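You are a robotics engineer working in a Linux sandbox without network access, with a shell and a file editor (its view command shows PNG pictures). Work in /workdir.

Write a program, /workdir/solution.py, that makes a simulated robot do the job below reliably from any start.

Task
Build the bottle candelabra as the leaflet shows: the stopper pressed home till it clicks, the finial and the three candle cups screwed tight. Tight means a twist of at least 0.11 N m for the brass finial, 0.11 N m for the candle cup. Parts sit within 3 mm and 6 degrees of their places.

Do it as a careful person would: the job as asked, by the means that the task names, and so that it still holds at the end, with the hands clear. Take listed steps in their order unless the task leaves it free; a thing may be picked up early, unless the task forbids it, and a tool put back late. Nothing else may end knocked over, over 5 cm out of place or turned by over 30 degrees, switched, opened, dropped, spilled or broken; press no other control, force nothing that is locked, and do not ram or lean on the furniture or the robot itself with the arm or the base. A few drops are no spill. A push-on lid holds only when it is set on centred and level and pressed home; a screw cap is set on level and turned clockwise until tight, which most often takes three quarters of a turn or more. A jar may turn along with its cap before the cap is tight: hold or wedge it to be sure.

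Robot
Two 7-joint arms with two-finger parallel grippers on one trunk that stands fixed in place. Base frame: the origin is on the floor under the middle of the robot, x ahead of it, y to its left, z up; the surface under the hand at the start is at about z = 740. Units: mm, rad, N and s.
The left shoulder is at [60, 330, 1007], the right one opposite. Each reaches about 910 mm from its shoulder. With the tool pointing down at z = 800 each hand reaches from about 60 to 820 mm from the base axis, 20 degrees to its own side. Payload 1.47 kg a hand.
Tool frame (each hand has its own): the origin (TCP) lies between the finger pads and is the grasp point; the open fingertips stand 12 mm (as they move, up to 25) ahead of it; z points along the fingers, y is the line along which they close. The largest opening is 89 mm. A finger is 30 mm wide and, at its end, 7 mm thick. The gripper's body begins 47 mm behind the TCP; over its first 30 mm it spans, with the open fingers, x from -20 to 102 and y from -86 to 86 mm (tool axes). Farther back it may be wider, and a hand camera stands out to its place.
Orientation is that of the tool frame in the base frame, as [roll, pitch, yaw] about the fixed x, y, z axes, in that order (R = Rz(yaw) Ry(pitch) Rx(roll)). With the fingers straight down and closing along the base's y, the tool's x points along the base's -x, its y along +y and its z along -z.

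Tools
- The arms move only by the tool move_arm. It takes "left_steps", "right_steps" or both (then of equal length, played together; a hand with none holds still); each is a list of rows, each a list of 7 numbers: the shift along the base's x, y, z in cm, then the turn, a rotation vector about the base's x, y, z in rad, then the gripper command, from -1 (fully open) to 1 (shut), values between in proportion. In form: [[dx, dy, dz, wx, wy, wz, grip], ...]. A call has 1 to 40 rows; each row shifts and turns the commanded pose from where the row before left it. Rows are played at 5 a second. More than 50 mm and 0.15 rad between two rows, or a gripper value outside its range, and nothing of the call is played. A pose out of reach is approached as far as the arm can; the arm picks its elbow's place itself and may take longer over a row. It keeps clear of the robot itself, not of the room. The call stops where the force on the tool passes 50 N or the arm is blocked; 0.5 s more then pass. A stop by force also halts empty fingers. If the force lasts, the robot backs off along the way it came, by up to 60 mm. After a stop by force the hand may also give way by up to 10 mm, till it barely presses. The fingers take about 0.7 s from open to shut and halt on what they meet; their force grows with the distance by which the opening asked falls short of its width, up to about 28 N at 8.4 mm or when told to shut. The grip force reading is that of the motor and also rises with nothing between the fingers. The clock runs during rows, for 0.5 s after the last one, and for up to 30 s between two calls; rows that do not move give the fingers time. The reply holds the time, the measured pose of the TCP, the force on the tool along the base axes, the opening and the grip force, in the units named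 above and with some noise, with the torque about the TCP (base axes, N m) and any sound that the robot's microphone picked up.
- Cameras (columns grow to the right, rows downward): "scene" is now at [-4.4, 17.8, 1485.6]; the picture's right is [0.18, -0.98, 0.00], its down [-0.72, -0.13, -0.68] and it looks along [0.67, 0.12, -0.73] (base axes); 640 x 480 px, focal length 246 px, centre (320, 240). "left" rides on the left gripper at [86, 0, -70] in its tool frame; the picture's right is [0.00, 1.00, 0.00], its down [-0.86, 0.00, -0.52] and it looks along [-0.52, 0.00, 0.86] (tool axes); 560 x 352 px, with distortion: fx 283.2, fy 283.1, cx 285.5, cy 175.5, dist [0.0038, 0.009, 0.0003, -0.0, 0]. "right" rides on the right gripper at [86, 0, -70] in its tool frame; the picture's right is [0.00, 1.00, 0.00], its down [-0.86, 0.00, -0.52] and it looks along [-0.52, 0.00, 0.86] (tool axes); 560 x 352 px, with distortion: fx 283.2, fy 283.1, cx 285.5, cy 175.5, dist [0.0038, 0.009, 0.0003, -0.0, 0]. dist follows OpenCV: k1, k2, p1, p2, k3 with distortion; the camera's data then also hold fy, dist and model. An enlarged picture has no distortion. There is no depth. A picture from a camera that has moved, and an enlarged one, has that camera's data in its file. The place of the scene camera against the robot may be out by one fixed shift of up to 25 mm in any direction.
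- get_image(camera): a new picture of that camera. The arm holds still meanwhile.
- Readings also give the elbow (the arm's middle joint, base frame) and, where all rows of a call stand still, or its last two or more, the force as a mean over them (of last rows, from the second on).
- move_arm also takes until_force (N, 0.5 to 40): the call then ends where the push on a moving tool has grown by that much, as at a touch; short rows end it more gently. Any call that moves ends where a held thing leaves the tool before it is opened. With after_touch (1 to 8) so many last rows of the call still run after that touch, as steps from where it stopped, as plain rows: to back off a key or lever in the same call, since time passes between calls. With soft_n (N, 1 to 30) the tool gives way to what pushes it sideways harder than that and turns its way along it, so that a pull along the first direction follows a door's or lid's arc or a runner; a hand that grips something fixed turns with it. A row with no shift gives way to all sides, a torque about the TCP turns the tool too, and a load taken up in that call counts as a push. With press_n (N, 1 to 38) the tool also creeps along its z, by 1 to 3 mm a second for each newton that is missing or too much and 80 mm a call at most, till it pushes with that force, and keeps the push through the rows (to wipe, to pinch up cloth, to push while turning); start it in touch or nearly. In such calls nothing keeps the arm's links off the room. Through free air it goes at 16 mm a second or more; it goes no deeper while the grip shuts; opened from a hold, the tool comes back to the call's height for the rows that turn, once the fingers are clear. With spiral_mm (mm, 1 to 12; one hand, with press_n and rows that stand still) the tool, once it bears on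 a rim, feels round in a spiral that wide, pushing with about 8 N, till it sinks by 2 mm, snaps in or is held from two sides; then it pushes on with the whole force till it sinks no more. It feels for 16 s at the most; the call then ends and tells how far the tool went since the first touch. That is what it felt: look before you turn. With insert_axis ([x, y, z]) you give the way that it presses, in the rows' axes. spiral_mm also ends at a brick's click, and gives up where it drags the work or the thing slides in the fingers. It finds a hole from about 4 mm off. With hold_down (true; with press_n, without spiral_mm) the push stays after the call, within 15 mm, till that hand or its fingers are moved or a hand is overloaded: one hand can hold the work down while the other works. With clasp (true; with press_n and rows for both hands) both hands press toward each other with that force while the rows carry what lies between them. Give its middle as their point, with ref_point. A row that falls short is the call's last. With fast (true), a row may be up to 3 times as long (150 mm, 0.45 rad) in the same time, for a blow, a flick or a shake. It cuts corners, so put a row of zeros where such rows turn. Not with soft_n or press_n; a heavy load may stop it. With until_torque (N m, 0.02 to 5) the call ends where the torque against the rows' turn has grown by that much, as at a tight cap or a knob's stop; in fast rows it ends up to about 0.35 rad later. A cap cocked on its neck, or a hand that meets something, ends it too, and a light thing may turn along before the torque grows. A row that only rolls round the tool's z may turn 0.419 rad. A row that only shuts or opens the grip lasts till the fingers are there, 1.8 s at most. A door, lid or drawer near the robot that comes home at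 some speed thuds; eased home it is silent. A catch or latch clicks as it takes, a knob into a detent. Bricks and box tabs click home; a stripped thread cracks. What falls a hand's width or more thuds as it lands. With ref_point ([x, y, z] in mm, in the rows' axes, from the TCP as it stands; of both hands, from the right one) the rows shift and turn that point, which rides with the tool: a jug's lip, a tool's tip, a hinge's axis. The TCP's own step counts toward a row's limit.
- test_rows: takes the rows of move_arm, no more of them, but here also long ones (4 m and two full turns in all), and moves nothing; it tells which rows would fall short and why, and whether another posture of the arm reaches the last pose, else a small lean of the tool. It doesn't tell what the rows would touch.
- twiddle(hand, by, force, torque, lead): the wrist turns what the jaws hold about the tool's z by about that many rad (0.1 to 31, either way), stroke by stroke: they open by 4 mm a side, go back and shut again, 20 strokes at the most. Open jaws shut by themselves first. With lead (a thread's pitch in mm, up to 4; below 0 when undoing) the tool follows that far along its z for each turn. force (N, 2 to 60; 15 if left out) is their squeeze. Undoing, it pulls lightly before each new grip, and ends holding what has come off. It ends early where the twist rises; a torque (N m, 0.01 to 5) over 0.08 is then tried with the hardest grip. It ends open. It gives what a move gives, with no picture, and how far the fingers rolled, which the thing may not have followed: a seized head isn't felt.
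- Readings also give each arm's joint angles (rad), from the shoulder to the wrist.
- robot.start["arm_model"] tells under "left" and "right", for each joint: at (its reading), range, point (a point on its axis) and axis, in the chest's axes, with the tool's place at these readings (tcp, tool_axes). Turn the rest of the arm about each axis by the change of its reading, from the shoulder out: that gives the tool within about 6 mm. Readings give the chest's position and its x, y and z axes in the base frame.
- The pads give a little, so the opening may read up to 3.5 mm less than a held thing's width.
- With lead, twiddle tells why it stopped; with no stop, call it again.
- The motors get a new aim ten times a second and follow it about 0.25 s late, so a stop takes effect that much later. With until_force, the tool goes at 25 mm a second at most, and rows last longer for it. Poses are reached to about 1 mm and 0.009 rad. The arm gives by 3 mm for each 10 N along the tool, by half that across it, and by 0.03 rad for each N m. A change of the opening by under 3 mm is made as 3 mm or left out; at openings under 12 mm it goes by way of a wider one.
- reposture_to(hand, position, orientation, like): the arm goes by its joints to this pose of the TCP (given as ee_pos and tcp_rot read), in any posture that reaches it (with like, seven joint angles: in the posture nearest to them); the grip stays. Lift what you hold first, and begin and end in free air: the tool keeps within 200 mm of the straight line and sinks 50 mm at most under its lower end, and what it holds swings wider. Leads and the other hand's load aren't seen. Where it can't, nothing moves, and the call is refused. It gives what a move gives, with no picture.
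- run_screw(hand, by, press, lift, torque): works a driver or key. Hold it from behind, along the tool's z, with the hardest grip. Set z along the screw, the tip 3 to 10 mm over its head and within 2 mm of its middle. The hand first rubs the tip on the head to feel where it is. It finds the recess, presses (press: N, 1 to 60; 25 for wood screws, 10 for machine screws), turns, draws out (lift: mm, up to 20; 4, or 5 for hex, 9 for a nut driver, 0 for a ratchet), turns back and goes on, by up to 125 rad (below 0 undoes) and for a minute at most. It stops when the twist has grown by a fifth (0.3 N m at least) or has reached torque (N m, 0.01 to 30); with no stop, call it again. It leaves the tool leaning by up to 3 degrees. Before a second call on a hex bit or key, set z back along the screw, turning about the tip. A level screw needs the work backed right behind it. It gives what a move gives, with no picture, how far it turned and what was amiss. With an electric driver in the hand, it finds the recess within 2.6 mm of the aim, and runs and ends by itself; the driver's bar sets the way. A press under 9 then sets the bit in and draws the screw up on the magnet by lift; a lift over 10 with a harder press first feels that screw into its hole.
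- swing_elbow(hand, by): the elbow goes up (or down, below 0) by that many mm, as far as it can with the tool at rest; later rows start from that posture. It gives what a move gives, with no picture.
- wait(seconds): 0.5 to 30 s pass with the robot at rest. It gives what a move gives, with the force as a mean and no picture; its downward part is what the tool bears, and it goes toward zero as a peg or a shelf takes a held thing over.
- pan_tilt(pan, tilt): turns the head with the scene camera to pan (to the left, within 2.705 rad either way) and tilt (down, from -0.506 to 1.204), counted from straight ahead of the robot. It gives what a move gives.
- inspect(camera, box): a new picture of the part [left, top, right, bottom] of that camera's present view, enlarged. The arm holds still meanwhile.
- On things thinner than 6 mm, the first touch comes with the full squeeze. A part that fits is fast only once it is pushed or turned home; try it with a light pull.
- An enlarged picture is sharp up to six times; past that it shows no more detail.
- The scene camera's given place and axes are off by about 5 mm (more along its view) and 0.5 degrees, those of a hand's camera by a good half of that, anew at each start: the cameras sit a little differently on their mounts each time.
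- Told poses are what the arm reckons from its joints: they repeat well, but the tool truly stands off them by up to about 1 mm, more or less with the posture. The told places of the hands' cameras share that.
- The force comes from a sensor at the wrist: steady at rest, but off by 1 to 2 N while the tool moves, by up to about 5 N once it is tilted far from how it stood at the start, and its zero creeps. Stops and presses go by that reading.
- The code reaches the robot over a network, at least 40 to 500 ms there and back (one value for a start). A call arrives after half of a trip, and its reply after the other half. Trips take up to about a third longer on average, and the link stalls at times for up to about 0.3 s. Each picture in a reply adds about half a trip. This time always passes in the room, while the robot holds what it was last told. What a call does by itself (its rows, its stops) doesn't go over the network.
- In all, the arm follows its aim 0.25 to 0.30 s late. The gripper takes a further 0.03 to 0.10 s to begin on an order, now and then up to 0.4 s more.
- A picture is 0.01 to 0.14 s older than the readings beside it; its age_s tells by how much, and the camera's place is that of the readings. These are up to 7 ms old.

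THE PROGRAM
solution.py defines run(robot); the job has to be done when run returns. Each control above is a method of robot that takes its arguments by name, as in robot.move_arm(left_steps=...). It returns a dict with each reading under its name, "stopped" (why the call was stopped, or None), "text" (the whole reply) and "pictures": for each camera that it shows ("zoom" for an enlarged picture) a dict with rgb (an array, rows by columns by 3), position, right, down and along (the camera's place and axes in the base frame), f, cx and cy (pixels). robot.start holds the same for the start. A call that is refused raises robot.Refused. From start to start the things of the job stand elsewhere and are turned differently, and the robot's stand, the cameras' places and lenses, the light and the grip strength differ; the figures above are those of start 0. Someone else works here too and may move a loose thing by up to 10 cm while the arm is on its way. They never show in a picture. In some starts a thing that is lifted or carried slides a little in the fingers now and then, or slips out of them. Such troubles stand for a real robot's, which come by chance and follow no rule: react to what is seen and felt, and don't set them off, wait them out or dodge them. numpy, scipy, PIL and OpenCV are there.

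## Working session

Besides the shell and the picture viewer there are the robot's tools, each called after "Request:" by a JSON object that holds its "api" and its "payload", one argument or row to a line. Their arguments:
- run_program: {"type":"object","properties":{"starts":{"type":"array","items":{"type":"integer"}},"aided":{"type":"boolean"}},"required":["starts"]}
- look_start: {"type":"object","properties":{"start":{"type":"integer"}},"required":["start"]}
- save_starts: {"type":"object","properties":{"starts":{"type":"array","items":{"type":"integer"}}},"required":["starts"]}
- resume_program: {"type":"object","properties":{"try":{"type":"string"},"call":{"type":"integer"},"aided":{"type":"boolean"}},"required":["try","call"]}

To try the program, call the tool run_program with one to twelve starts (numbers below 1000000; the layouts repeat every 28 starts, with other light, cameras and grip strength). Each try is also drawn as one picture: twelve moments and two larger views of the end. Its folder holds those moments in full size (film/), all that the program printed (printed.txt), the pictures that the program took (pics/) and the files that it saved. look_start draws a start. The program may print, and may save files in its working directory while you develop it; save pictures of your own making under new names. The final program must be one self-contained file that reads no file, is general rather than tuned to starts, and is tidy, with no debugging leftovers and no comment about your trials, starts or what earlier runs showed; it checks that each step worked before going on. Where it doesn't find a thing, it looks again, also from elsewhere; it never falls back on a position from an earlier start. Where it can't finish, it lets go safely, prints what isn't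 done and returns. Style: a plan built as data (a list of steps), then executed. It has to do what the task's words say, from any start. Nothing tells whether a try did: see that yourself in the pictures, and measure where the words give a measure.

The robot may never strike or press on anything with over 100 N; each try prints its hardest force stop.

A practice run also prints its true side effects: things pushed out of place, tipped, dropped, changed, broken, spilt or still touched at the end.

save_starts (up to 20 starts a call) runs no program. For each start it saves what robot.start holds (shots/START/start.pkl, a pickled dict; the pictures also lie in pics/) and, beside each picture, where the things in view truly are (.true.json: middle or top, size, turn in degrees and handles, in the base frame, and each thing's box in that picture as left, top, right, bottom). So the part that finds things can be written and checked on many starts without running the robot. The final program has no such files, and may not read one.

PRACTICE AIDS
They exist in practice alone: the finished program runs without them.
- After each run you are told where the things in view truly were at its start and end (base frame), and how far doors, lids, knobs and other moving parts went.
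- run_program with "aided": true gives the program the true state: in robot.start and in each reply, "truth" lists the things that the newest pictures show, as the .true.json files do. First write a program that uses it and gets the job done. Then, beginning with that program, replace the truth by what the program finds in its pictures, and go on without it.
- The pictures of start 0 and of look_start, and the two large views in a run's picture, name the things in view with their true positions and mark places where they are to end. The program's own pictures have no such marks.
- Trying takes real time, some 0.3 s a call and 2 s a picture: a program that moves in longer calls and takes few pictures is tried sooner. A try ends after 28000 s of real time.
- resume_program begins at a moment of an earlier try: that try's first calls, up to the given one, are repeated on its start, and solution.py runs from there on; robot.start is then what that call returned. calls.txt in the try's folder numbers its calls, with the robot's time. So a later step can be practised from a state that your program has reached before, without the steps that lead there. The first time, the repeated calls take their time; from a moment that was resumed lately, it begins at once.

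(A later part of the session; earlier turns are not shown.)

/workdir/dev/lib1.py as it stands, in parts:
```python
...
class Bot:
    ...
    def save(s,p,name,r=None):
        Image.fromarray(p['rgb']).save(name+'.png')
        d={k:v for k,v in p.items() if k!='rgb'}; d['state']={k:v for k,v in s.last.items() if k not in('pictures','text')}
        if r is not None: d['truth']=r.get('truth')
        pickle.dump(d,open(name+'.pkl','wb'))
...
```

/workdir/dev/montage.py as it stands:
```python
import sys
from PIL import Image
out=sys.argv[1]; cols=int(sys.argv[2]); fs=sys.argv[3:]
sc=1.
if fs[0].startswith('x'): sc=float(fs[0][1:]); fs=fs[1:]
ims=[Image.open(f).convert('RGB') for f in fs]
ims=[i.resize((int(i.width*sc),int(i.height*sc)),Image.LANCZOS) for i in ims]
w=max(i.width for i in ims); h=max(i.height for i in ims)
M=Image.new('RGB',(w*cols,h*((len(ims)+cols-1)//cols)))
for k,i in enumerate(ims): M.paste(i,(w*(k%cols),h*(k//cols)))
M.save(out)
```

Request:
{"api": "resume_program", "payload": {
  "try": "runs/015_start1",
  "call": 186,
  "aided": true
}}

```text
start 1: the program ran to its end; ended at 325 s after 55 calls; force stops 0; side effects: none; picture: runs/016_start1/film.png
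truly, at the start (base frame, mm): small banded bottle middle [710.0, 210.0, 824.0], turned 0.0 degrees; three-armed bracket middle [663.0, 315.0, 775.0], turned -90.0 degrees; drip pan middle [575.0, -65.0, 754.0], turned 0.0 degrees; short red candle middle [725.0, -80.0, 784.0], turned 0.0 degrees; drip pan middle [575.0, -143.0, 754.0], turned 0.0 degrees; short red candle middle [725.0, -145.0, 784.0], turned 0.0 degrees; drip pan middle [575.0, -221.0, 754.0], turned 0.0 degrees; short red candle middle [725.0, -210.0, 784.0], turned 0.0 degrees; brass stopper middle [575.0, 205.0, 779.0], turned 0.0 degrees; brass finial middle [570.0, 135.0, 765.0], turned 0.0 degrees; candle cup middle [647.0, -75.0, 765.0], turned 0.0 degrees; candle cup middle [647.0, -145.0, 765.0], turned 0.0 degrees; candle cup middle [647.0, -215.0, 765.0], turned 0.0 degrees; work board middle [650.0, 70.0, 756.0], turned -90.0 degrees; iron foot middle [685.0, 70.0, 766.0], turned -90.0 degrees
truly, at the end (base frame, mm): small banded bottle middle [686.0, 69.0, 834.0], turned -2.0 degrees; three-armed bracket middle [704.0, 68.0, 939.0], turned -92.0 degrees; drip pan middle [758.0, 67.0, 954.0], turned 0.0 degrees; short red candle middle [757.0, 67.0, 1003.0], turned 0.0 degrees; drip pan middle [575.0, -143.0, 754.0], turned 0.0 degrees; short red candle middle [725.0, -145.0, 784.0], turned 0.0 degrees; drip pan middle [575.0, -221.0, 754.0], turned 0.0 degrees; short red candle middle [725.0, -210.0, 784.0], turned 0.0 degrees; brass stopper middle [686.0, 69.0, 915.0], turned -2.0 degrees; brass finial middle [686.0, 69.0, 953.0], turned 164.0 degrees; candle cup middle [758.0, 66.0, 972.0], turned -58.0 degrees; candle cup middle [647.0, -145.0, 765.0], turned 0.0 degrees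; candle cup middle [647.0, -215.0, 765.0], turned 0.0 degrees; iron foot middle [685.0, 69.0, 766.0], turned -90.0 degrees; work board middle [650.0, 70.0, 756.0], turned -90.0 degrees; green fabric paint middle [930.0, -120.0, 779.0], turned -90.0 degrees
6] w=18.7 gf=27.9  
   T candle cup [758.0, 66.0, 972.0] yaw -58.0 tilt 0 [955.0, 988.0]
[308.0] to r p=[ 751.8   63.1 1063.6] e=[-0.1 -0.2  0. ] az=30.0 t=42.1 F=[-0.9  0.1  0.1] T=[-0.03, -0.06, -0.06] w=18.7 gf=27.7  
[309.0] to r p=[ 751.5   63.5 1054.5] e=[-0.4  0.2  0.9] az=30.0 t=42.0 F=[-0.8  0.   0.2] T=[-0.02, -0.04, -0.04] w=18.7 gf=28.4  
   T short red candle [757.0, 67.0, 1026.0] yaw 0.0 tilt 1 [990.0, 1061.0]
   T candle cup [758.0, 66.0, 972.0] yaw -58.0 tilt 0 [955.0, 988.0]
[310.8] by r p=[ 751.7   63.4 1050.8] e=[-0.2  0.1  0.2] az=30.0 t=42.0 F=[-0.9  0.   0.3] T=[-0.03, -0.04, -0.05] w=18.7 gf=28.2  
[312.0] by r p=[ 751.8   63.5 1047.3] e=[-0.1  0.2 -0.3] az=30.0 t=42.0 F=[-0.7  0.   0.5] T=[-0.05, -0.01, -0.04] w=18.7 gf=27.7  
[313.2] by r p=[ 751.6   63.3 1044.7] e=[-0.3  0.   0.1] az=30.0 t=42.0 F=[-0.8  0.1  0.4] T=[-0.06, -0.02, -0.06] w=18.7 gf=28.2  
[314.4] by r p=[ 751.7   63.5 1041.6] e=[-0.2  0.2  0. ] az=30.0 t=42.0 F=[-0.7  0.   0.3] T=[-0.04, -0.03, -0.04] w=18.7 gf=28.1  
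[315.6] by r p=[ 751.8   63.6 1038.6] e=[-0.1  0.3  0. ] az=30.0 t=42.0 F=[-0.6  0.   0.4] T=[-0.06, 0.0, -0.03] w=18.7 gf=27.9  
[316.8] by r p=[ 752.    63.5 1036.1] e=[0.1 0.2 0.5] az=30.0 t=42.0 F=[-0.6 -0.2  0.4] T=[-0.02, 0.0, -0.02] w=18.7 gf=27.5  
[318.1] by r p=[ 751.9   63.5 1032.6] e=[0.  0.2 0. ] az=30.0 t=42.0 F=[-0.8  0.1  0.4] T=[-0.05, -0.03, -0.05] w=18.7 gf=27.7  
[319.3] by r p=[ 751.9   63.7 1031.7] e=[0.  0.4 2.1] az=30.0 t=42.2 F=[-0.5 -0.1  2.5] T=[-0.02, -0.03, -0.04] w=18.7 gf=28.3  
[320.6] by r p=[ 752.2   63.5 1031.5] e=[0.3 0.2 4.9] az=30.0 t=42.1 F=[0.1 0.  5.6] T=[-0.06, -0.06, -0.07] w=18.7 gf=27.5  
[321.9] by r p=[ 752.1   63.3 1031.4] e=[0.2 0.  7.8] az=29.9 t=42.4 F=[0.7 0.  8.1] T=[-0.02, -0.04, -0.04] w=18.7 gf=28.0  
   T three-armed bracket [704.0, 68.0, 939.0] yaw -92.0 tilt 0 [919.0, 958.0]
   T short red candle [757.0, 67.0, 1003.0] yaw 0.0 tilt 1 [968.0, 1038.0]
   T candle cup [758.0, 66.0, 971.0] yaw -58.0 tilt 0 [955.0, 988.0]
[323.6] grip r p=[ 751.9   63.2 1031.4] e=[ 0.  -0.1  7.8] az=29.9 t=42.4 F=[-0.6  0.   0.5] T=[-0.03, -0.01, -0.04] w=39.8 gf=0.2  
[324.8] by r p=[ 751.4   63.4 1074.1] e=[-0.5  0.1  0.5] az=29.9 t=41.9 F=[-0.7 -0.1  0.6] T=[-0.02, -0.01, -0.04] w=39.8 gf=0.0  
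   T three-armed bracket [704.0, 68.0, 939.0] yaw -92.0 tilt 0 [920.0, 958.0]
   T short red candle [757.0, 67.0, 1003.0] yaw 0.0 tilt 0 [968.0, 1038.0]
   T candle cup [758.0, 66.0, 972.0] yaw -58.0 tilt 0 [955.0, 988.0]
```

```bash
cd /workdir; d=$(ls -d runs/* | tail -1); grep -v -E "\] (back|grip) " $d/printed.txt | cut -c1-140 | head -62; cd $d; python3 ../../dev/montage.py /tmp/a.png 3 x0.75 cup2.png cup3.png can0.png can0r.png can1.png can2.png
```

```text
[273.5] by l p=[ 634.5  279.5 1048. ] e=[-0.3 -1.  -0.2] az=-60.1 t=89.7 F=[ 0.1 -0.3  0.2] T=[0.11, -0.03, 0.03] w=40.6 gf=0.0  
[274.3] by r p=[ 755.3   61.1 1000.5] e=[ 0.2 -0.3  1.7] az=69.8 t=41.8 F=[-0.5  0.3 -0.2] T=[-0.06, -0.02, -0.06] w=26.1 gf=27.7  
[275.1] by r p=[755.2  61.3 999.3] e=[ 0.1 -0.1  1.5] az=69.7 t=41.8 F=[-0.1  0.4  0. ] T=[-0.09, -0.07, -0.07] w=26.1 gf=27.9  
[275.9] by r p=[755.3  61.3 999.2] e=[ 0.2 -0.1  2.4] az=69.7 t=41.8 F=[0.  0.5 1.9] T=[-0.11, -0.03, -0.09] w=26.1 gf=27.7  
   T three-armed bracket [703.0, 68.0, 939.0] yaw -91.0 tilt 0 [920.0, 958.0]
   T candle cup [757.0, 67.0, 972.0] yaw 40.0 tilt 0 [955.0, 988.0]
[278.2] stroke r p=[751.5  63.9 999.2] e=[0. 0. 0.] az=20.1 t=42.1 F=[ 0.5 -0.9  1.1] T=[-0.13, -0.27, -0.03] w=26.1 gf=27.7 stopped in row 
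   T three-armed bracket [703.0, 68.0, 939.0] yaw -92.0 tilt 0 [919.0, 959.0]
   T candle cup [757.0, 67.0, 972.0] yaw -10.0 tilt 0 [956.0, 989.0]
[283.8] tight r p=[755.4  60.7 999.2] e=[-0.2 -0.3  0. ] az=66.2 t=42.0 F=[-0.3 -0.3  0.3] T=[-0.01, -0.08, -0.07] w=25.7 gf=27.7  
[284.8] tight r p=[755.   60.8 999.1] e=[-0.2 -0.3 -0.1] az=62.1 t=42.0 F=[-0.6  0.1  0.7] T=[-0.02, -0.04, -0.07] w=25.7 gf=27.8  
[285.8] tight r p=[754.7  61.2 999.3] e=[-0.  -0.   0.1] az=58.2 t=42.0 F=[-0.5 -0.1  0.4] T=[-0.07, -0.04, -0.07] w=25.7 gf=28.1  
[286.8] tight r p=[754.3  61.3 999.3] e=[-0.  -0.1  0.1] az=54.3 t=42.0 F=[-0.4 -0.1  0.2] T=[-0.01, -0.07, -0.07] w=25.7 gf=27.7  
[287.9] tight r p=[754.2  61.4 999.3] e=[ 0.3 -0.2  0.1] az=50.2 t=42.0 F=[-0.5  0.   0.2] T=[-0.03, -0.05, -0.05] w=25.7 gf=27.4  
[288.9] tight r p=[754.   61.4 999.1] e=[ 0.5 -0.4 -0.1] az=46.1 t=42.0 F=[-0.6  0.   0.3] T=[-0.04, -0.07, -0.04] w=25.7 gf=27.4  
[289.9] tight r p=[753.7  61.7 999.1] e=[ 0.5 -0.4 -0.1] az=42.2 t=42.0 F=[-0.5 -0.2  0.4] T=[-0.06, -0.07, -0.05] w=25.7 gf=28.0  
[290.9] tight r p=[753.5  61.9 999.1] e=[ 0.7 -0.5 -0.1] az=38.1 t=42.0 F=[-0.8  0.1  0.5] T=[-0.06, -0.05, -0.07] w=25.7 gf=27.5  
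[291.9] tight r p=[753.1  62.1 999.4] e=[ 0.6 -0.6  0.2] az=34.3 t=42.0 F=[-0.3  0.1  0.3] T=[-0.05, -0.1, -0.05] w=25.7 gf=27.9  
[292.9] tight r p=[752.5  62.8 999.5] e=[ 0.3 -0.2  0.3] az=30.2 t=42.1 F=[-0.2 -0.4  0.5] T=[-0.07, -0.07, -0.04] w=25.7 gf=28.1  
[293.9] tight r p=[752.4  63.3 999.5] e=[ 0.5 -0.1  0.3] az=26.3 t=42.1 F=[-0.5 -0.1  0.4] T=[-0.05, -0.08, -0.05] w=25.7 gf=28.1  
[294.9] tight r p=[752.1  63.5 999.5] e=[ 0.5 -0.2  0.3] az=22.0 t=42.1 F=[ 0.  -0.3  0.6] T=[-0.01, -0.03, -0.01] w=25.7 gf=28.1  
   T three-armed bracket [703.0, 68.0, 939.0] yaw -92.0 tilt 0 [920.0, 958.0]
   T candle cup [757.0, 66.0, 972.0] yaw -58.0 tilt 0 [955.0, 988.0]
[297.3] by r p=[ 751.3   63.6 1049.2] e=[-0.3 -0.1  0. ] az=21.9 t=42.1 F=[-0.9  0.1  0.2] T=[-0.02, -0.06, -0.05] w=44.9 gf=0.1  
[299.1] to r p=[ 700.   -80.3 1050. ] e=[ 0.  -0.3  0. ] az=29.9 t=42.0 F=[-0.9  0.   0.2] T=[-0.03, -0.05, -0.06] w=44.9 gf=0.0  
[300.7] to r p=[719.4 -82.3 873. ] e=[-0.1  0.9  0.6] az=30.0 t=42.1 F=[-0.7  0.1  0.5] T=[-0.05, -0.02, -0.04] w=44.9 gf=0.1  
[302.1] to r p=[718.9 -82.7 812.6] e=[-0.6  0.5  0.2] az=30.0 t=42.0 F=[-0.7  0.   0.3] T=[-0.02, -0.03, -0.03] w=44.9 gf=0.0  
[304.5] by r p=[718.8 -83.  841.8] e=[-0.7  0.2 -0.6] az=29.9 t=42.0 F=[-0.8 -0.2  0.5] T=[-0.03, -0.01, -0.04] w=18.7 gf=28.3  
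[306.4] by r p=[ 718.9  -83.2 1062.2] e=[-0.6 -0.  -0.2] az=29.9 t=41.9 F=[-0.5  0.2  0.3] T=[-0.06, -0.01, -0.06] w=18.7 gf=27.9  
   T candle cup [758.0, 66.0, 972.0] yaw -58.0 tilt 0 [955.0, 988.0]
[308.0] to r p=[ 751.8   63.1 1063.6] e=[-0.1 -0.2  0. ] az=30.0 t=42.1 F=[-0.9  0.1  0.1] T=[-0.03, -0.06, -0.06] w=18.7 gf=27.7  
[309.0] to r p=[ 751.5   63.5 1054.5] e=[-0.4  0.2  0.9] az=30.0 t=42.0 F=[-0.8  0.   0.2] T=[-0.02, -0.04, -0.04] w=18.7 gf=28.4  
   T short red candle [757.0, 67.0, 1026.0] yaw 0.0 tilt 1 [990.0, 1061.0]
   T candle cup [758.0, 66.0, 972.0] yaw -58.0 tilt 0 [955.0, 988.0]
[310.8] by r p=[ 751.7   63.4 1050.8] e=[-0.2  0.1  0.2] az=30.0 t=42.0 F=[-0.9  0.   0.3] T=[-0.03, -0.04, -0.05] w=18.7 gf=28.2  
[312.0] by r p=[ 751.8   63.5 1047.3] e=[-0.1  0.2 -0.3] az=30.0 t=42.0 F=[-0.7  0.   0.5] T=[-0.05, -0.01, -0.04] w=18.7 gf=27.7  
[313.2] by r p=[ 751.6   63.3 1044.7] e=[-0.3  0.   0.1] az=30.0 t=42.0 F=[-0.8  0.1  0.4] T=[-0.06, -0.02, -0.06] w=18.7 gf=28.2  
[314.4] by r p=[ 751.7   63.5 1041.6] e=[-0.2  0.2  0. ] az=30.0 t=42.0 F=[-0.7  0.   0.3] T=[-0.04, -0.03, -0.04] w=18.7 gf=28.1  
[315.6] by r p=[ 751.8   63.6 1038.6] e=[-0.1  0.3  0. ] az=30.0 t=42.0 F=[-0.6  0.   0.4] T=[-0.06, 0.0, -0.03] w=18.7 gf=27.9  
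[316.8] by r p=[ 752.    63.5 1036.1] e=[0.1 0.2 0.5] az=30.0 t=42.0 F=[-0.6 -0.2  0.4] T=[-0.02, 0.0, -0.02] w=18.7 gf=27.5  
[318.1] by r p=[ 751.9   63.5 1032.6] e=[0.  0.2 0. ] az=30.0 t=42.0 F=[-0.8  0.1  0.4] T=[-0.05, -0.03, -0.05] w=18.7 gf=27.7  
[319.3] by r p=[ 751.9   63.7 1031.7] e=[0.  0.4 2.1] az=30.0 t=42.2 F=[-0.5 -0.1  2.5] T=[-0.02, -0.03, -0.04] w=18.7 gf=28.3  
[320.6] by r p=[ 752.2   63.5 1031.5] e=[0.3 0.2 4.9] az=30.0 t=42.1 F=[0.1 0.  5.6] T=[-0.06, -0.06, -0.07] w=18.7 gf=27.5  
[321.9] by r p=[ 752.1   63.3 1031.4] e=[0.2 0.  7.8] az=29.9 t=42.4 F=[0.7 0.  8.1] T=[-0.02, -0.04, -0.04] w=18.7 gf=28.0  
   T three-armed bracket [704.0, 68.0, 939.0] yaw -92.0 tilt 0 [919.0, 958.0]
   T short red candle [757.0, 67.0, 1003.0] yaw 0.0 tilt 1 [968.0, 1038.0]
   T candle cup [758.0, 66.0, 971.0] yaw -58.0 tilt 0 [955.0, 988.0]
[324.8] by r p=[ 751.4   63.4 1074.1] e=[-0.5  0.1  0.5] az=29.9 t=41.9 F=[-0.7 -0.1  0.6] T=[-0.02, -0.01, -0.04] w=39.8 gf=0.0  
   T three-armed bracket [704.0, 68.0, 939.0] yaw -92.0 tilt 0 [920.0, 958.0]
   T short red candle [757.0, 67.0, 1003.0] yaw 0.0 tilt 0 [968.0, 1038.0]
   T candle cup [758.0, 66.0, 972.0] yaw -58.0 tilt 0 [955.0, 988.0]
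```

View /tmp/a.png

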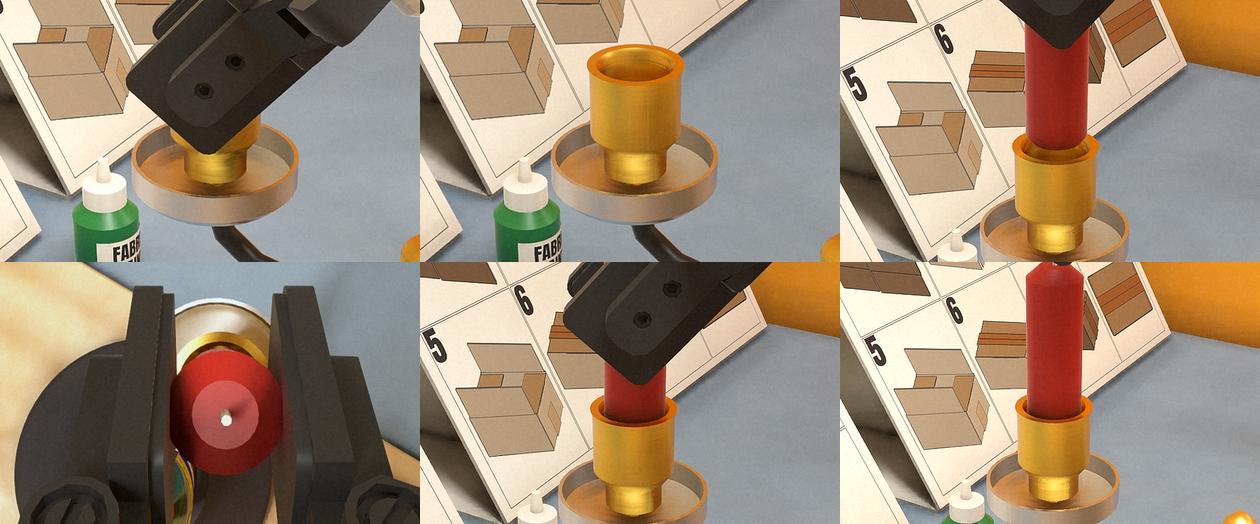

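```bash
cd /workdir; python3 - <<'E'
import pickle,numpy as np
from PIL import Image
M=Image.new('RGB',(6*224,5*141))
for s in range(30):
    st=pickle.load(open(f'shots/{s}/start.pkl','rb'))
    p=st['pictures']['left' if s%2 else 'right']
    M.paste(Image.fromarray(p['rgb']).resize((224,141),Image.LANCZOS),(224*(s%6),141*(s//6)))
    if s<10: print(s,[(c,round(q['f'],1),q['rgb'].shape[:2],q['cx'],q['cy'],q.get('dist')) for c,q in st['pictures'].items()])
M.save('/tmp/a.png')
E
```

```text
0 [('scene', 245.8, (480, 640), 320.0, 240.0, None), ('right', 283.2, (352, 560), 285.5, 175.5, array([ 0.0038,  0.009 ,  0.0003, -0.    ,  0.    ])), ('left', 283.2, (352, 560), 285.5, 175.5, array([ 0.0038,  0.009 ,  0.0003, -0.    ,  0.    ]))]
1 [('scene', 292.3, (480, 640), 320.0, 240.0, None), ('right', 283.2, (352, 560), 285.5, 175.5, array([ 0.0038,  0.009 ,  0.0003, -0.    ,  0.    ])), ('left', 283.2, (352, 560), 285.5, 175.5, array([ 0.0038,  0.009 ,  0.0003, -0.    ,  0.    ]))]
2 [('scene', 302.6, (480, 640), 320.0, 240.0, None), ('right', 283.2, (352, 560), 285.5, 175.5, array([ 0.0038,  0.009 ,  0.0003, -0.    ,  0.    ])), ('left', 283.2, (352, 560), 285.5, 175.5, array([ 0.0038,  0.009 ,  0.0003, -0.    ,  0.    ]))]
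3 [('scene', 280.5, (480, 640), 320.0, 240.0, None), ('right', 283.2, (352, 560), 285.5, 175.5, array([ 0.0038,  0.009 ,  0.0003, -0.    ,  0.    ])), ('left', 283.2, (352, 560), 285.5, 175.5, array([ 0.0038,  0.009 ,  0.0003, -0.    ,  0.    ]))]
4 [('scene', 247.5, (480, 640), 320.0, 240.0, None), ('right', 283.2, (352, 560), 285.5, 175.5, array([ 0.0038,  0.009 ,  0.0003, -0.    ,  0.    ])), ('left', 283.2, (352, 560), 285.5, 175.5, array([ 0.0038,  0.009 ,  0.0003, -0.    ,  0.    ]))]
5 [('scene', 276.1, (480, 640), 320.0, 240.0, None), ('right', 283.2, (352, 560), 285.5, 175.5, array([ 0.0038,  0.009 ,  0.0003, -0.    ,  0.    ])), ('left', 283.2, (352, 560), 285.5, 175.5, array([ 0.0038,  0.009 ,  0.0003, -0.    ,  0.    ]))]
6 [('scene', 275.9, (480, 640), 320.0, 240.0, None), ('right', 283.2, (352, 560), 285.5, 175.5, array([ 0.0038,  0.009 ,  0.0003, -0.    ,  0.    ])), ('left', 283.2, (352, 560), 285.5, 175.5, array([ 0.0038,  0.009 ,  0.0003, -0.    ,  0.    ]))]
7 [('scene', 309.3, (480, 640), 320.0, 240.0, None), ('right', 283.2, (352, 560), 285.5, 175.5, array([ 0.0038,  0.009 ,  0.0003, -0.    ,  0.    ])), ('left', 283.2, (352, 560), 285.5, 175.5, array([ 0.0038,  0.009 ,  0.0003, -0.    ,  0.    ]))]
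8 [('scene', 317.9, (480, 640), 320.0, 240.0, None), ('right', 283.2, (352, 560), 285.5, 175.5, array([ 0.0038,  0.009 ,  0.0003, -0.    ,  0.    ])), ('left', 283.2, (352, 560), 285.5, 175.5, array([ 0.0038,  0.009 ,  0.0003, -0.    ,  0.    ]))]
9 [('scene', 327.1, (480, 640), 320.0, 240.0, None), ('right', 283.2, (352, 560), 285.5, 175.5, array([ 0.0038,  0.009 ,  0.0003, -0.    ,  0.    ])), ('left', 283.2, (352, 560), 285.5, 175.5, array([ 0.0038,  0.009 ,  0.0003, -0.    ,  0.    ]))]
```

View /tmp/a.png

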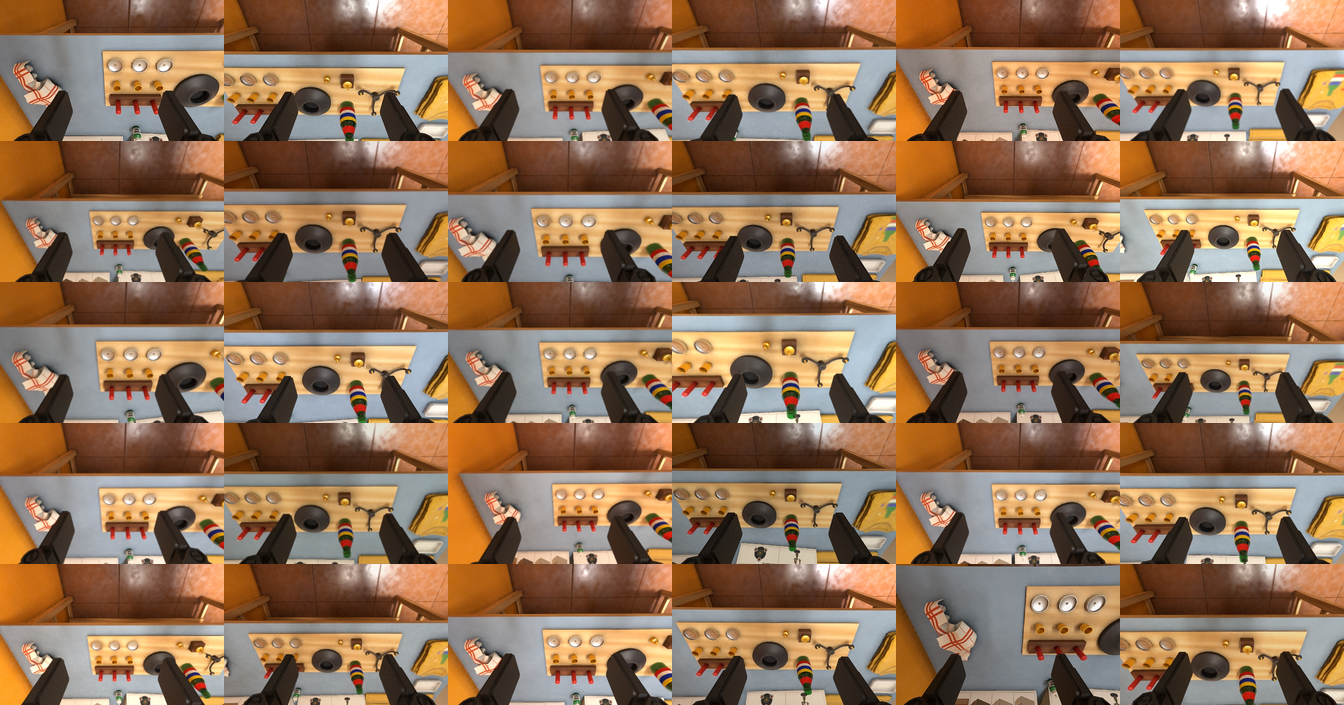

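```bash
cd /workdir; ls; ls dev runs; cat dev/lib1.py
```

```text
dev
pics
runs
shots
show_truth.py
solution.py
start0
dev:
e1.py
e10.py
e11.py
e12.py
e2.py
e3.py
e4.py
e5.py
e6.py
e7.py
e8.py
e9.py
kin.py
lib0.py
lib1.py
montage.py

runs:
002_start1
004_start1
005_start1
006_start1
007_start1
008_start1
009_start1
010_start1
011_start1
012_start1
013_start1
014_start1
015_start1
016_start1
import json, pickle
import numpy as np, cv2
from PIL import Image
from scipy.spatial.transform import Rotation as Rot
np.set_printoptions(precision=1,suppress=True,linewidth=200)
UP=np.array([0,0,1.])
def ori(az,tilt=0.):
    return Rot.from_euler('ZY',[az,-tilt],degrees=True).as_matrix()@np.diag([1.,-1.,-1.])
def hdir(az): return np.array([np.cos(np.radians(az)),np.sin(np.radians(az)),0.])
def reach(w): return np.interp(w,[0,14,30,40,48,55,70,89],[24.2,24.8,24.4,23.6,22.8,21.7,18,11.9])
class Hand:
    def __init__(s,bot,name):
        s.bot=bot; s.name=name; s.sync(); w=s.read('width')
        s.g=1. if s.read('gripper_force')>10 else float(np.clip(1-2*w/89,-1,1))
    def read(s,k): return s.bot.last[f'{s.name}_{k}']
    @property
    def pos(s): return np.array(s.read('ee_pos'),float)
    @property
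    def rot(s): return Rot.from_euler('xyz',s.read('tcp_rot')).as_matrix()
    @property
    def F(s): return np.array(s.read('ft_force'),float)
    def angles(s,R):
        a=np.degrees(np.arctan2(R[0,1],-R[1,1]))
        if s.name=='left' and a>140: a-=360
        if s.name=='right' and a<-140: a+=360
        return a,np.degrees(np.arctan2(R[2,0],-R[2,2]))
    def sync(s):
        s.p=s.pos; s.R=s.rot; s.az,s.tilt=s.angles(s.R)
    def say(s,tag=''):
        r=s.bot.last; a,t=s.angles(s.rot)
        extra=[l[:150] for l in r['text'].split('\n') if not l.startswith(('left','right','chest','head','time','stopped'))]
        print(f"[{r['time']:.1f}] {tag} {s.name[0]} p={s.pos} e={s.pos-s.p} az={a:.1f} t={t:.1f} F={s.F} T={s.read('torque')} w={s.read('width')} gf={s.read('gripper_force')} {(r['stopped'] or '')[:80]} {extra or ''}")
    def play(s,poses,tag='',**kw):
        """poses: (p,az,tilt,grip)"""
        for i in range(0,len(poses),40):
            rows=[]; p,R=s.p,s.R; p0=p; chunk=poses[i:i+40]
            for q,az,tilt,g in chunk:
                Q=ori(az,tilt); rows.append([float(x) for x in (*(q-p)/10,*Rot.from_matrix(Q@R.T).as_rotvec(),g)]); p,R=q,Q
            s.bot.last=s.bot.r.move_arm(**{s.name+'_steps':rows},**kw)
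            s.p,s.az,s.tilt,s.g=chunk[-1]; s.R=R
            if s.bot.last['stopped']:
                s.sync(); s.say(tag); return False
        s.say(tag); return True
    def line(s,p,az=None,tilt=None,step=40.,turn=8.,start=None):
        p0,a0,t0,g=start or (s.p,s.az,s.tilt,s.g); p=np.array(p,float)
        az=a0 if az is None else az; tilt=t0 if tilt is None else tilt
        n=int(max(1,np.ceil(np.linalg.norm(p-p0)/step),np.ceil(np.hypot(az-a0,tilt-t0)/turn)))
        return [(p0+(p-p0)*k,a0+(az-a0)*k,t0+(tilt-t0)*k,g) for k in np.arange(1,n+1)/n]
    def to(s,p,az=None,tilt=None,step=40.,turn=8.,tag='to',**kw): return s.play(s.line(p,az,tilt,step,turn),tag,**kw)
    def by(s,d,step=40.,tag='by',**kw): return s.to(s.p+d,step=step,tag=tag,**kw)
    def grip(s,w,n=1): return s.play([(s.p,s.az,s.tilt,float(np.clip(1-2*w/89,-1,1)))]*n,'grip')
    def arc(s,c,az,dz=0.,turn=8.,start=None):
        p0,a0,t0,g=start or (s.p,s.az,s.tilt,s.g); n=int(max(1,np.ceil(abs(az-a0)/turn))); c=np.array([c[0],c[1],0.])
        return [(c+Rot.from_euler('z',(az-a0)*k,degrees=True).apply(p0-c)+UP*dz*k,a0+(az-a0)*k,t0,g) for k in np.arange(1,n+1)/n]
    def camera(s):
        R=s.rot; p=s.pos+R@[86,0,-70]
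        return dict(position=p,right=R@[0,1,0],down=R@[-.856,0,-.517],along=R@[-.517,0,.856],f=283.2,cx=285.5,cy=175.5)
    def look_at(s,P,az,pitch,dist):
        """camera looks toward azimuth az, pitch degrees below level; camera under the gripper"""
        R=ori(az+180,-(90-pitch-31.1)); d=hdir(az)*np.cos(np.radians(pitch))-UP*np.sin(np.radians(pitch))
        return np.array(P)-dist*d-R@[86,0,-70],-(90-pitch-31.1)
def corner(axis_xy,z,az,tilt,w,lead=1.):
    R=ori(az,tilt); c=np.array([axis_xy[0],axis_xy[1],z])
    if tilt==0: return c+UP*reach(w)
    return c-lead*hdir(az)-R@[-15,0,reach(w)]
def proj(c,P):
    d=np.array(P,float)-c['position']; z=d@c['along']
    return c['cx']+c['f']*(d@c['right'])/z, c['cy']+c['f']*(d@c['down'])/z, z
class Bot:
    def __init__(s,robot):
        s.r=robot; s.last=robot.start; s.L=Hand(s,'left'); s.R=Hand(s,'right')
    def save(s,p,name,r=None):
        Image.fromarray(p['rgb']).save(name+'.png')
        d={k:v for k,v in p.items() if k!='rgb'}; d['state']={k:v for k,v in s.last.items() if k not in('pictures','text')}
        if r is not None: d['truth']=r.get('truth')
        pickle.dump(d,open(name+'.pkl','wb'))
    def shot(s,cam,name):
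        r=s.r.get_image(camera=cam); s.save(r['pictures'][cam],name,r); return r['pictures'][cam]
    def zoom(s,h,P,half,name):
        c=h.camera(); u,v,z=proj(c,P); W,H=(560,352)
        hv=min(max(half*c['f']/z,H/12),H/2); hu=hv*W/H
        u=np.clip(u,hu,W-hu); v=np.clip(v,hv,H-hv)
        r=s.r.inspect(camera=h.name,box=[float(u-hu),float(v-hv),float(u+hu),float(v+hv)]); p=r['pictures']['zoom']
        s.save(p,name,r); return r
    def truth(s,names,r=None,near=None):
        r=r or s.r.get_image(camera='scene'); out=[]
        for x in r.get('truth') or []:
            if any(n in x['name'] for n in names) and (near is None or x['centre'][2]>near):
                print('   T',x['name'],x.get('centre'),'yaw',x.get('yaw'),'tilt',x.get('tilt'),x.get('foot_top_z')); out.append(x)
        return out
```

```bash
cd /workdir; for f in dev/e9.py dev/e10.py dev/e11.py dev/e12.py; do echo "#### $f"; cat $f; done; cat dev/kin.py dev/montage.py
```

```text
#### dev/e9.py
def run(robot):
    b=Bot(robot)
    h='left'
    to(b,'right',[450,-250,1080],60,30)
    to(b,h,[560,30,800],-60)
    b.grip(h,30)
    Z=lambda n=1:[[0]*6+[b.g[h]]]*n
    to(b,h,[560,30,776],-60)
    b.rows(h,Z(10),'press15',press_n=15)
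    b.rows(h,Z(3),'still')
    b.by(h,[0,0,10],tag='up10')
    b.by(h,[0,0,10],tag='up10')
    to(b,h,[560,30,776],-60)
    b.rows(h,Z(10),'press15',press_n=15)
    b.grip(h,40)
    b.rows(h,Z(3),'still')
    b.rows(h,[[0,0,0,0,0,.2,b.g[h]]]*2,'roll')
    b.by(h,[0,0,10],tag='up10')
    b.by(h,[0,0,10],tag='up10')
    b.grip(h,30)
    to(b,h,[560,30,780],-60)
    b.by(h,[0,0,-10],tag='down10',step=2)
    b.rows(h,Z(3),'still')
    b.by(h,[0,0,10],tag='up10')
    b.by(h,[0,0,-20],tag='until',step=2,until_force=10)
    b.by(h,[0,0,10],tag='up10')
    to(b,h,[560,30,850],-60)
    to(b,h,[500,330,1000],-60)
    h='right'
    to(b,h,[757,70,1000],30,40)
    rng=np.random.default_rng(0)
    cmd=b.pos(h)
    for k in range(24):
        d=np.zeros(3) if k%4==0 else rng.normal(size=3)*[.3,1,3][k%4-1]
        cmd=cmd+d
        b.rows(h,[list(d/10)+[0,0,0,-1]]+Z(k//12*3),'small'); print('      d',d,'err',b.pos(h)-cmd)
    for az in (-30,-20,-10,0,10,50,60,70,80,90):
        rows=[]; 
        R0=b.rot(h); w=np.radians(az-30)
        r=robot.test_rows(right_steps=[[0,0,0,0,0,w,-1]]); print(az,r['text'][:300].replace('\n',' | '))
#### dev/e10.py
def run(robot):
    b=Bot(robot); L,R=b.L,b.R
    c=np.array([685.,69.7])
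    L.p[:2]=c; L.R=ori(-60,0)
    L.play(L.line(L.p-UP*1.5,-60,0)+[],'pre')
    L.play(L.arc(c,-180,-.33,turn=20),'stroke')
    R.to([480,0,1000],10,60)
    R.to([560,70,860],0,70)
    tcp=np.array([685,69.5,825])-ori(0,70)[:,2]*3
    R.to(tcp,0,70,step=20)
    R.grip(0)
    L.say('left')
    b.truth(['finial','bottle','bracket'])
    z=L.p[2]
    for k in range(12):
        L.grip(30)
        L.play(L.arc(c,120,0,turn=23.5),'back')
        L.grip(0)
        if not L.play(L.arc(c,-180,-300/360,turn=15),'stroke',until_torque=.06): break
    R.say('right')
    b.truth(['finial','bottle','bracket'])
    if L.az<-120:
        L.grip(30); L.play(L.arc(c,0,0,turn=23.5),'back'); L.grip(0)
    for k in range(14):
        L.play(L.arc(c,L.az-4,0,turn=2),'tight')
    b.truth(['finial','bottle','bracket'])
    L.grip(40); L.by(UP*40)
    R.grip(89); R.to([560,70,860],0,70,step=20); R.to([480,0,1000],20,40)
    L.to([500,300,1050],-60,0)
    b.truth(['finial','bottle','bracket'])
#### dev/e11.py
def run(robot):
    b=Bot(robot); L,R=b.L,b.R
    c=np.array([685.,68.5]); A=c+72*hdir(-1)[:2]
    tp,t=L.look_at([*A,955],-60,10,260); print(tp,t)
    L.to(tp,-240+0,t) if False else None
    az,T=30,42
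    def watch(n,P,half=30):
        r=b.zoom(L,P,half,n); return r
    # observer: camera above the gripper
    R0=ori(-60,90); d=R0@[-.517,0,.856]; L.to(np.array([*A,960])-300*d-R0@[86,0,-70],-60,90)
    b.shot('left','obs')
    R.grip(70)
    p=corner([575,-65],750.5,az,T,48)
    R.to(p+UP*100,az,T); R.to(p+UP*15); R.to(p,step=5); off=R.pos[:2]-[575,-65]; z0=R.pos[2]-749
    R.grip(0); R.by(UP*20,step=10); R.by(UP*220)
    R.to([*(A+off),z0+975]); R.to([*(A+off),z0+962],step=10)
    b.truth(['pan','bracket'],near=900); watch('pan0',[*A,955]); b.zoom(R,[*A,962],30,'pan0r')
    for k in range(4):
        R.by(-UP*3,step=1)
    b.truth(['pan','bracket'],near=900); watch('pan1',[*A,955])
    R.grip(62); R.by(UP*40)
    b.truth(['pan','bracket'],near=900); watch('pan2',[*A,955]); b.zoom(R,[*A,962],30,'pan2r')
    az=70
    p=corner([647,-75],763,az-40,T,25)
    R.to([647,-75,1010]); R.grip(50); R.to(p+UP*50); R.to(p,step=20); off=R.pos[:2]-[647,-75]; z0=R.pos[2]-749
    R.grip(0); R.by(UP*20,step=10); R.by(UP*220)
    R.to([*(A+off),z0+975]); R.play(R.arc(A,az)); R.by(-UP*13,step=5)
    b.truth(['cup','bracket'],near=900); watch('cup0',[*A,965]); b.zoom(R,[*A,975],30,'cup0r')
    for k in range(4):
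        R.by(-UP*1.25,step=1)
    b.truth(['cup','bracket'],near=900); watch('cup1',[*A,965])
#### dev/e12.py
def run(robot):
    b=Bot(robot); L,R=b.L,b.R
    A=np.array([757,67.3])
    R.p=np.array([755.1,61.4,999.8]); R.az,R.tilt=70,42; R.R=ori(70,42)
    L.by(-60*hdir(-60)+UP*20)
    def watch(n,P,half=30): return b.zoom(L,P,half,n)
    for k in range(4):
        R.by(-UP*1.,step=1)
        if R.F[2]>1.2: break
    b.truth(['cup','bracket'],near=900)
    g0=1-2*40/89
    for k in range(32):
        ok=R.play(R.arc(A,-10,-80/360),'stroke',until_torque=.07)
        if k<3 or not ok: b.truth(['cup','bracket'],near=900)
        if not ok: break
        R.grip(38)
        R.play(R.arc(A,70),'back')
        R.grip(0)
    watch('cup2',[*A,965])
    if R.az<40:
        R.grip(38); R.play(R.arc(A,70),'back'); R.grip(0)
    for k in range(12):
        R.play(R.arc(A,R.az-4,0,turn=2),'tight')
    b.truth(['cup','bracket'],near=900)
    R.grip(45); R.by(UP*50); watch('cup3',[*A,965])
    az,T=30,42
    R.to([700,-80,1050],az,T)
    p=corner([725,-80],784,az,T,19)
    R.to(p+UP*60); R.to(p,step=20); off=R.pos[:2]-[725,-80]; z0=R.pos[2]-749
    R.grip(0); R.by(UP*30,step=10); R.by(UP*220)
    t=b.truth(['cup'],near=900)[0]; A=np.array(t['centre'][:2])
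    R.to([*(A+off),z0+1000]); R.to([*(A+off),z0+990],step=10)
    b.truth(['cup','candle'],near=900); watch('can0',[*A,990],40); b.zoom(R,[*A,1010],30,'can0r')
    for k in range(11):
        R.by(-UP*3,step=1)
        if R.F[2]>6: break
    b.truth(['cup','candle','bracket'],near=900); watch('can1',[*A,990],40)
    R.grip(40); R.by(UP*50)
    b.truth(['cup','candle','bracket'],near=900); watch('can2',[*A,990],45)
import numpy as np, pickle
from scipy.spatial.transform import Rotation as Rot
from scipy.optimize import least_squares
class Arm:
    def __init__(s,m,chest=(0,0,1007)):
        s.q0=np.array(m['at']); s.P=np.array(m['point'])+chest; s.A=np.array(m['axis']); s.A/=np.linalg.norm(s.A,axis=1)[:,None]
        s.tcp=np.array(m['tcp'])+chest; s.R0=np.array(m['tool_axes']).T; s.rng=np.array(m['range'])
    def fk(s,q,allp=False):
        R=np.eye(3); t=np.zeros(3); pts=[]
        for i in range(7):
            pts.append(R@s.P[i]+t)
            Ri=Rot.from_rotvec(s.A[i]*(q[i]-s.q0[i])).as_matrix()
            t=t+R@(s.P[i]-Ri@s.P[i]); R=R@Ri
        if allp: return R@s.tcp+t,R@s.R0,pts
        return R@s.tcp+t,R@s.R0
    def ik(s,p,R,q=None):
        q=s.q0 if q is None else q
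        def f(x):
            pp,RR=s.fk(x); return np.r_[pp-p,300*Rot.from_matrix(RR@R.T).as_rotvec(),0.05*(x-q)]
        r=least_squares(f,np.clip(q,s.rng[:,0]+.06,s.rng[:,1]-.06),bounds=(s.rng[:,0]+.05,s.rng[:,1]-.05),max_nfev=80)
        return r.x,np.linalg.norm(r.fun[:6])
if __name__=='__main__':
    np.set_printoptions(precision=2,suppress=True,linewidth=200)
    st=pickle.load(open('shots/1/start.pkl','rb'))
    DOWN=np.diag([-1.,1,-1])
    for h in('left','right'):
        a=Arm(st['arm_model'][h])
        for q4 in (0,.1,.2,.3,.4,.5,.6,.7,.8,1.0):
            q=a.q0.copy(); q[3]=q4; _,_,pts=a.fk(q,True); print(h,q4,np.linalg.norm(pts[4]-pts[0]))
        sh=a.P[0]
        for name,p in dict(centre=(685,70,970),A=(757,70,980),B=(649,132,980),C=(649,8,980),Ahi=(757,70,1050),candle=(725,-80,810),cup=(647,-215,780),pan=(575,-221,770),bottle=(710,210,930)).items():
            az=np.arctan2(p[1]-sh[1],p[0]-sh[0]); out=[]
            for tilt in(0,10,20,30,45):
                R=Rot.from_euler('z',az).as_matrix()@Rot.from_euler('y',-np.radians(tilt)).as_matrix()@DOWN
                q,e=a.ik(np.array(p,float),R); out.append(f"{tilt}: e={e:.0f} q4={q[3]:.2f} q7={q[6]:.2f}")
            print(h,name,round(np.degrees(az)),' | '.join(out))
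import sys
from PIL import Image
out=sys.argv[1]; cols=int(sys.argv[2]); fs=sys.argv[3:]
sc=1.
if fs[0].startswith('x'): sc=float(fs[0][1:]); fs=fs[1:]
ims=[Image.open(f).convert('RGB') for f in fs]
ims=[i.resize((int(i.width*sc),int(i.height*sc)),Image.LANCZOS) for i in ims]
w=max(i.width for i in ims); h=max(i.height for i in ims)
M=Image.new('RGB',(w*cols,h*((len(ims)+cols-1)//cols)))
for k,i in enumerate(ims): M.paste(i,(w*(k%cols),h*(k//cols)))
M.save(out)
```

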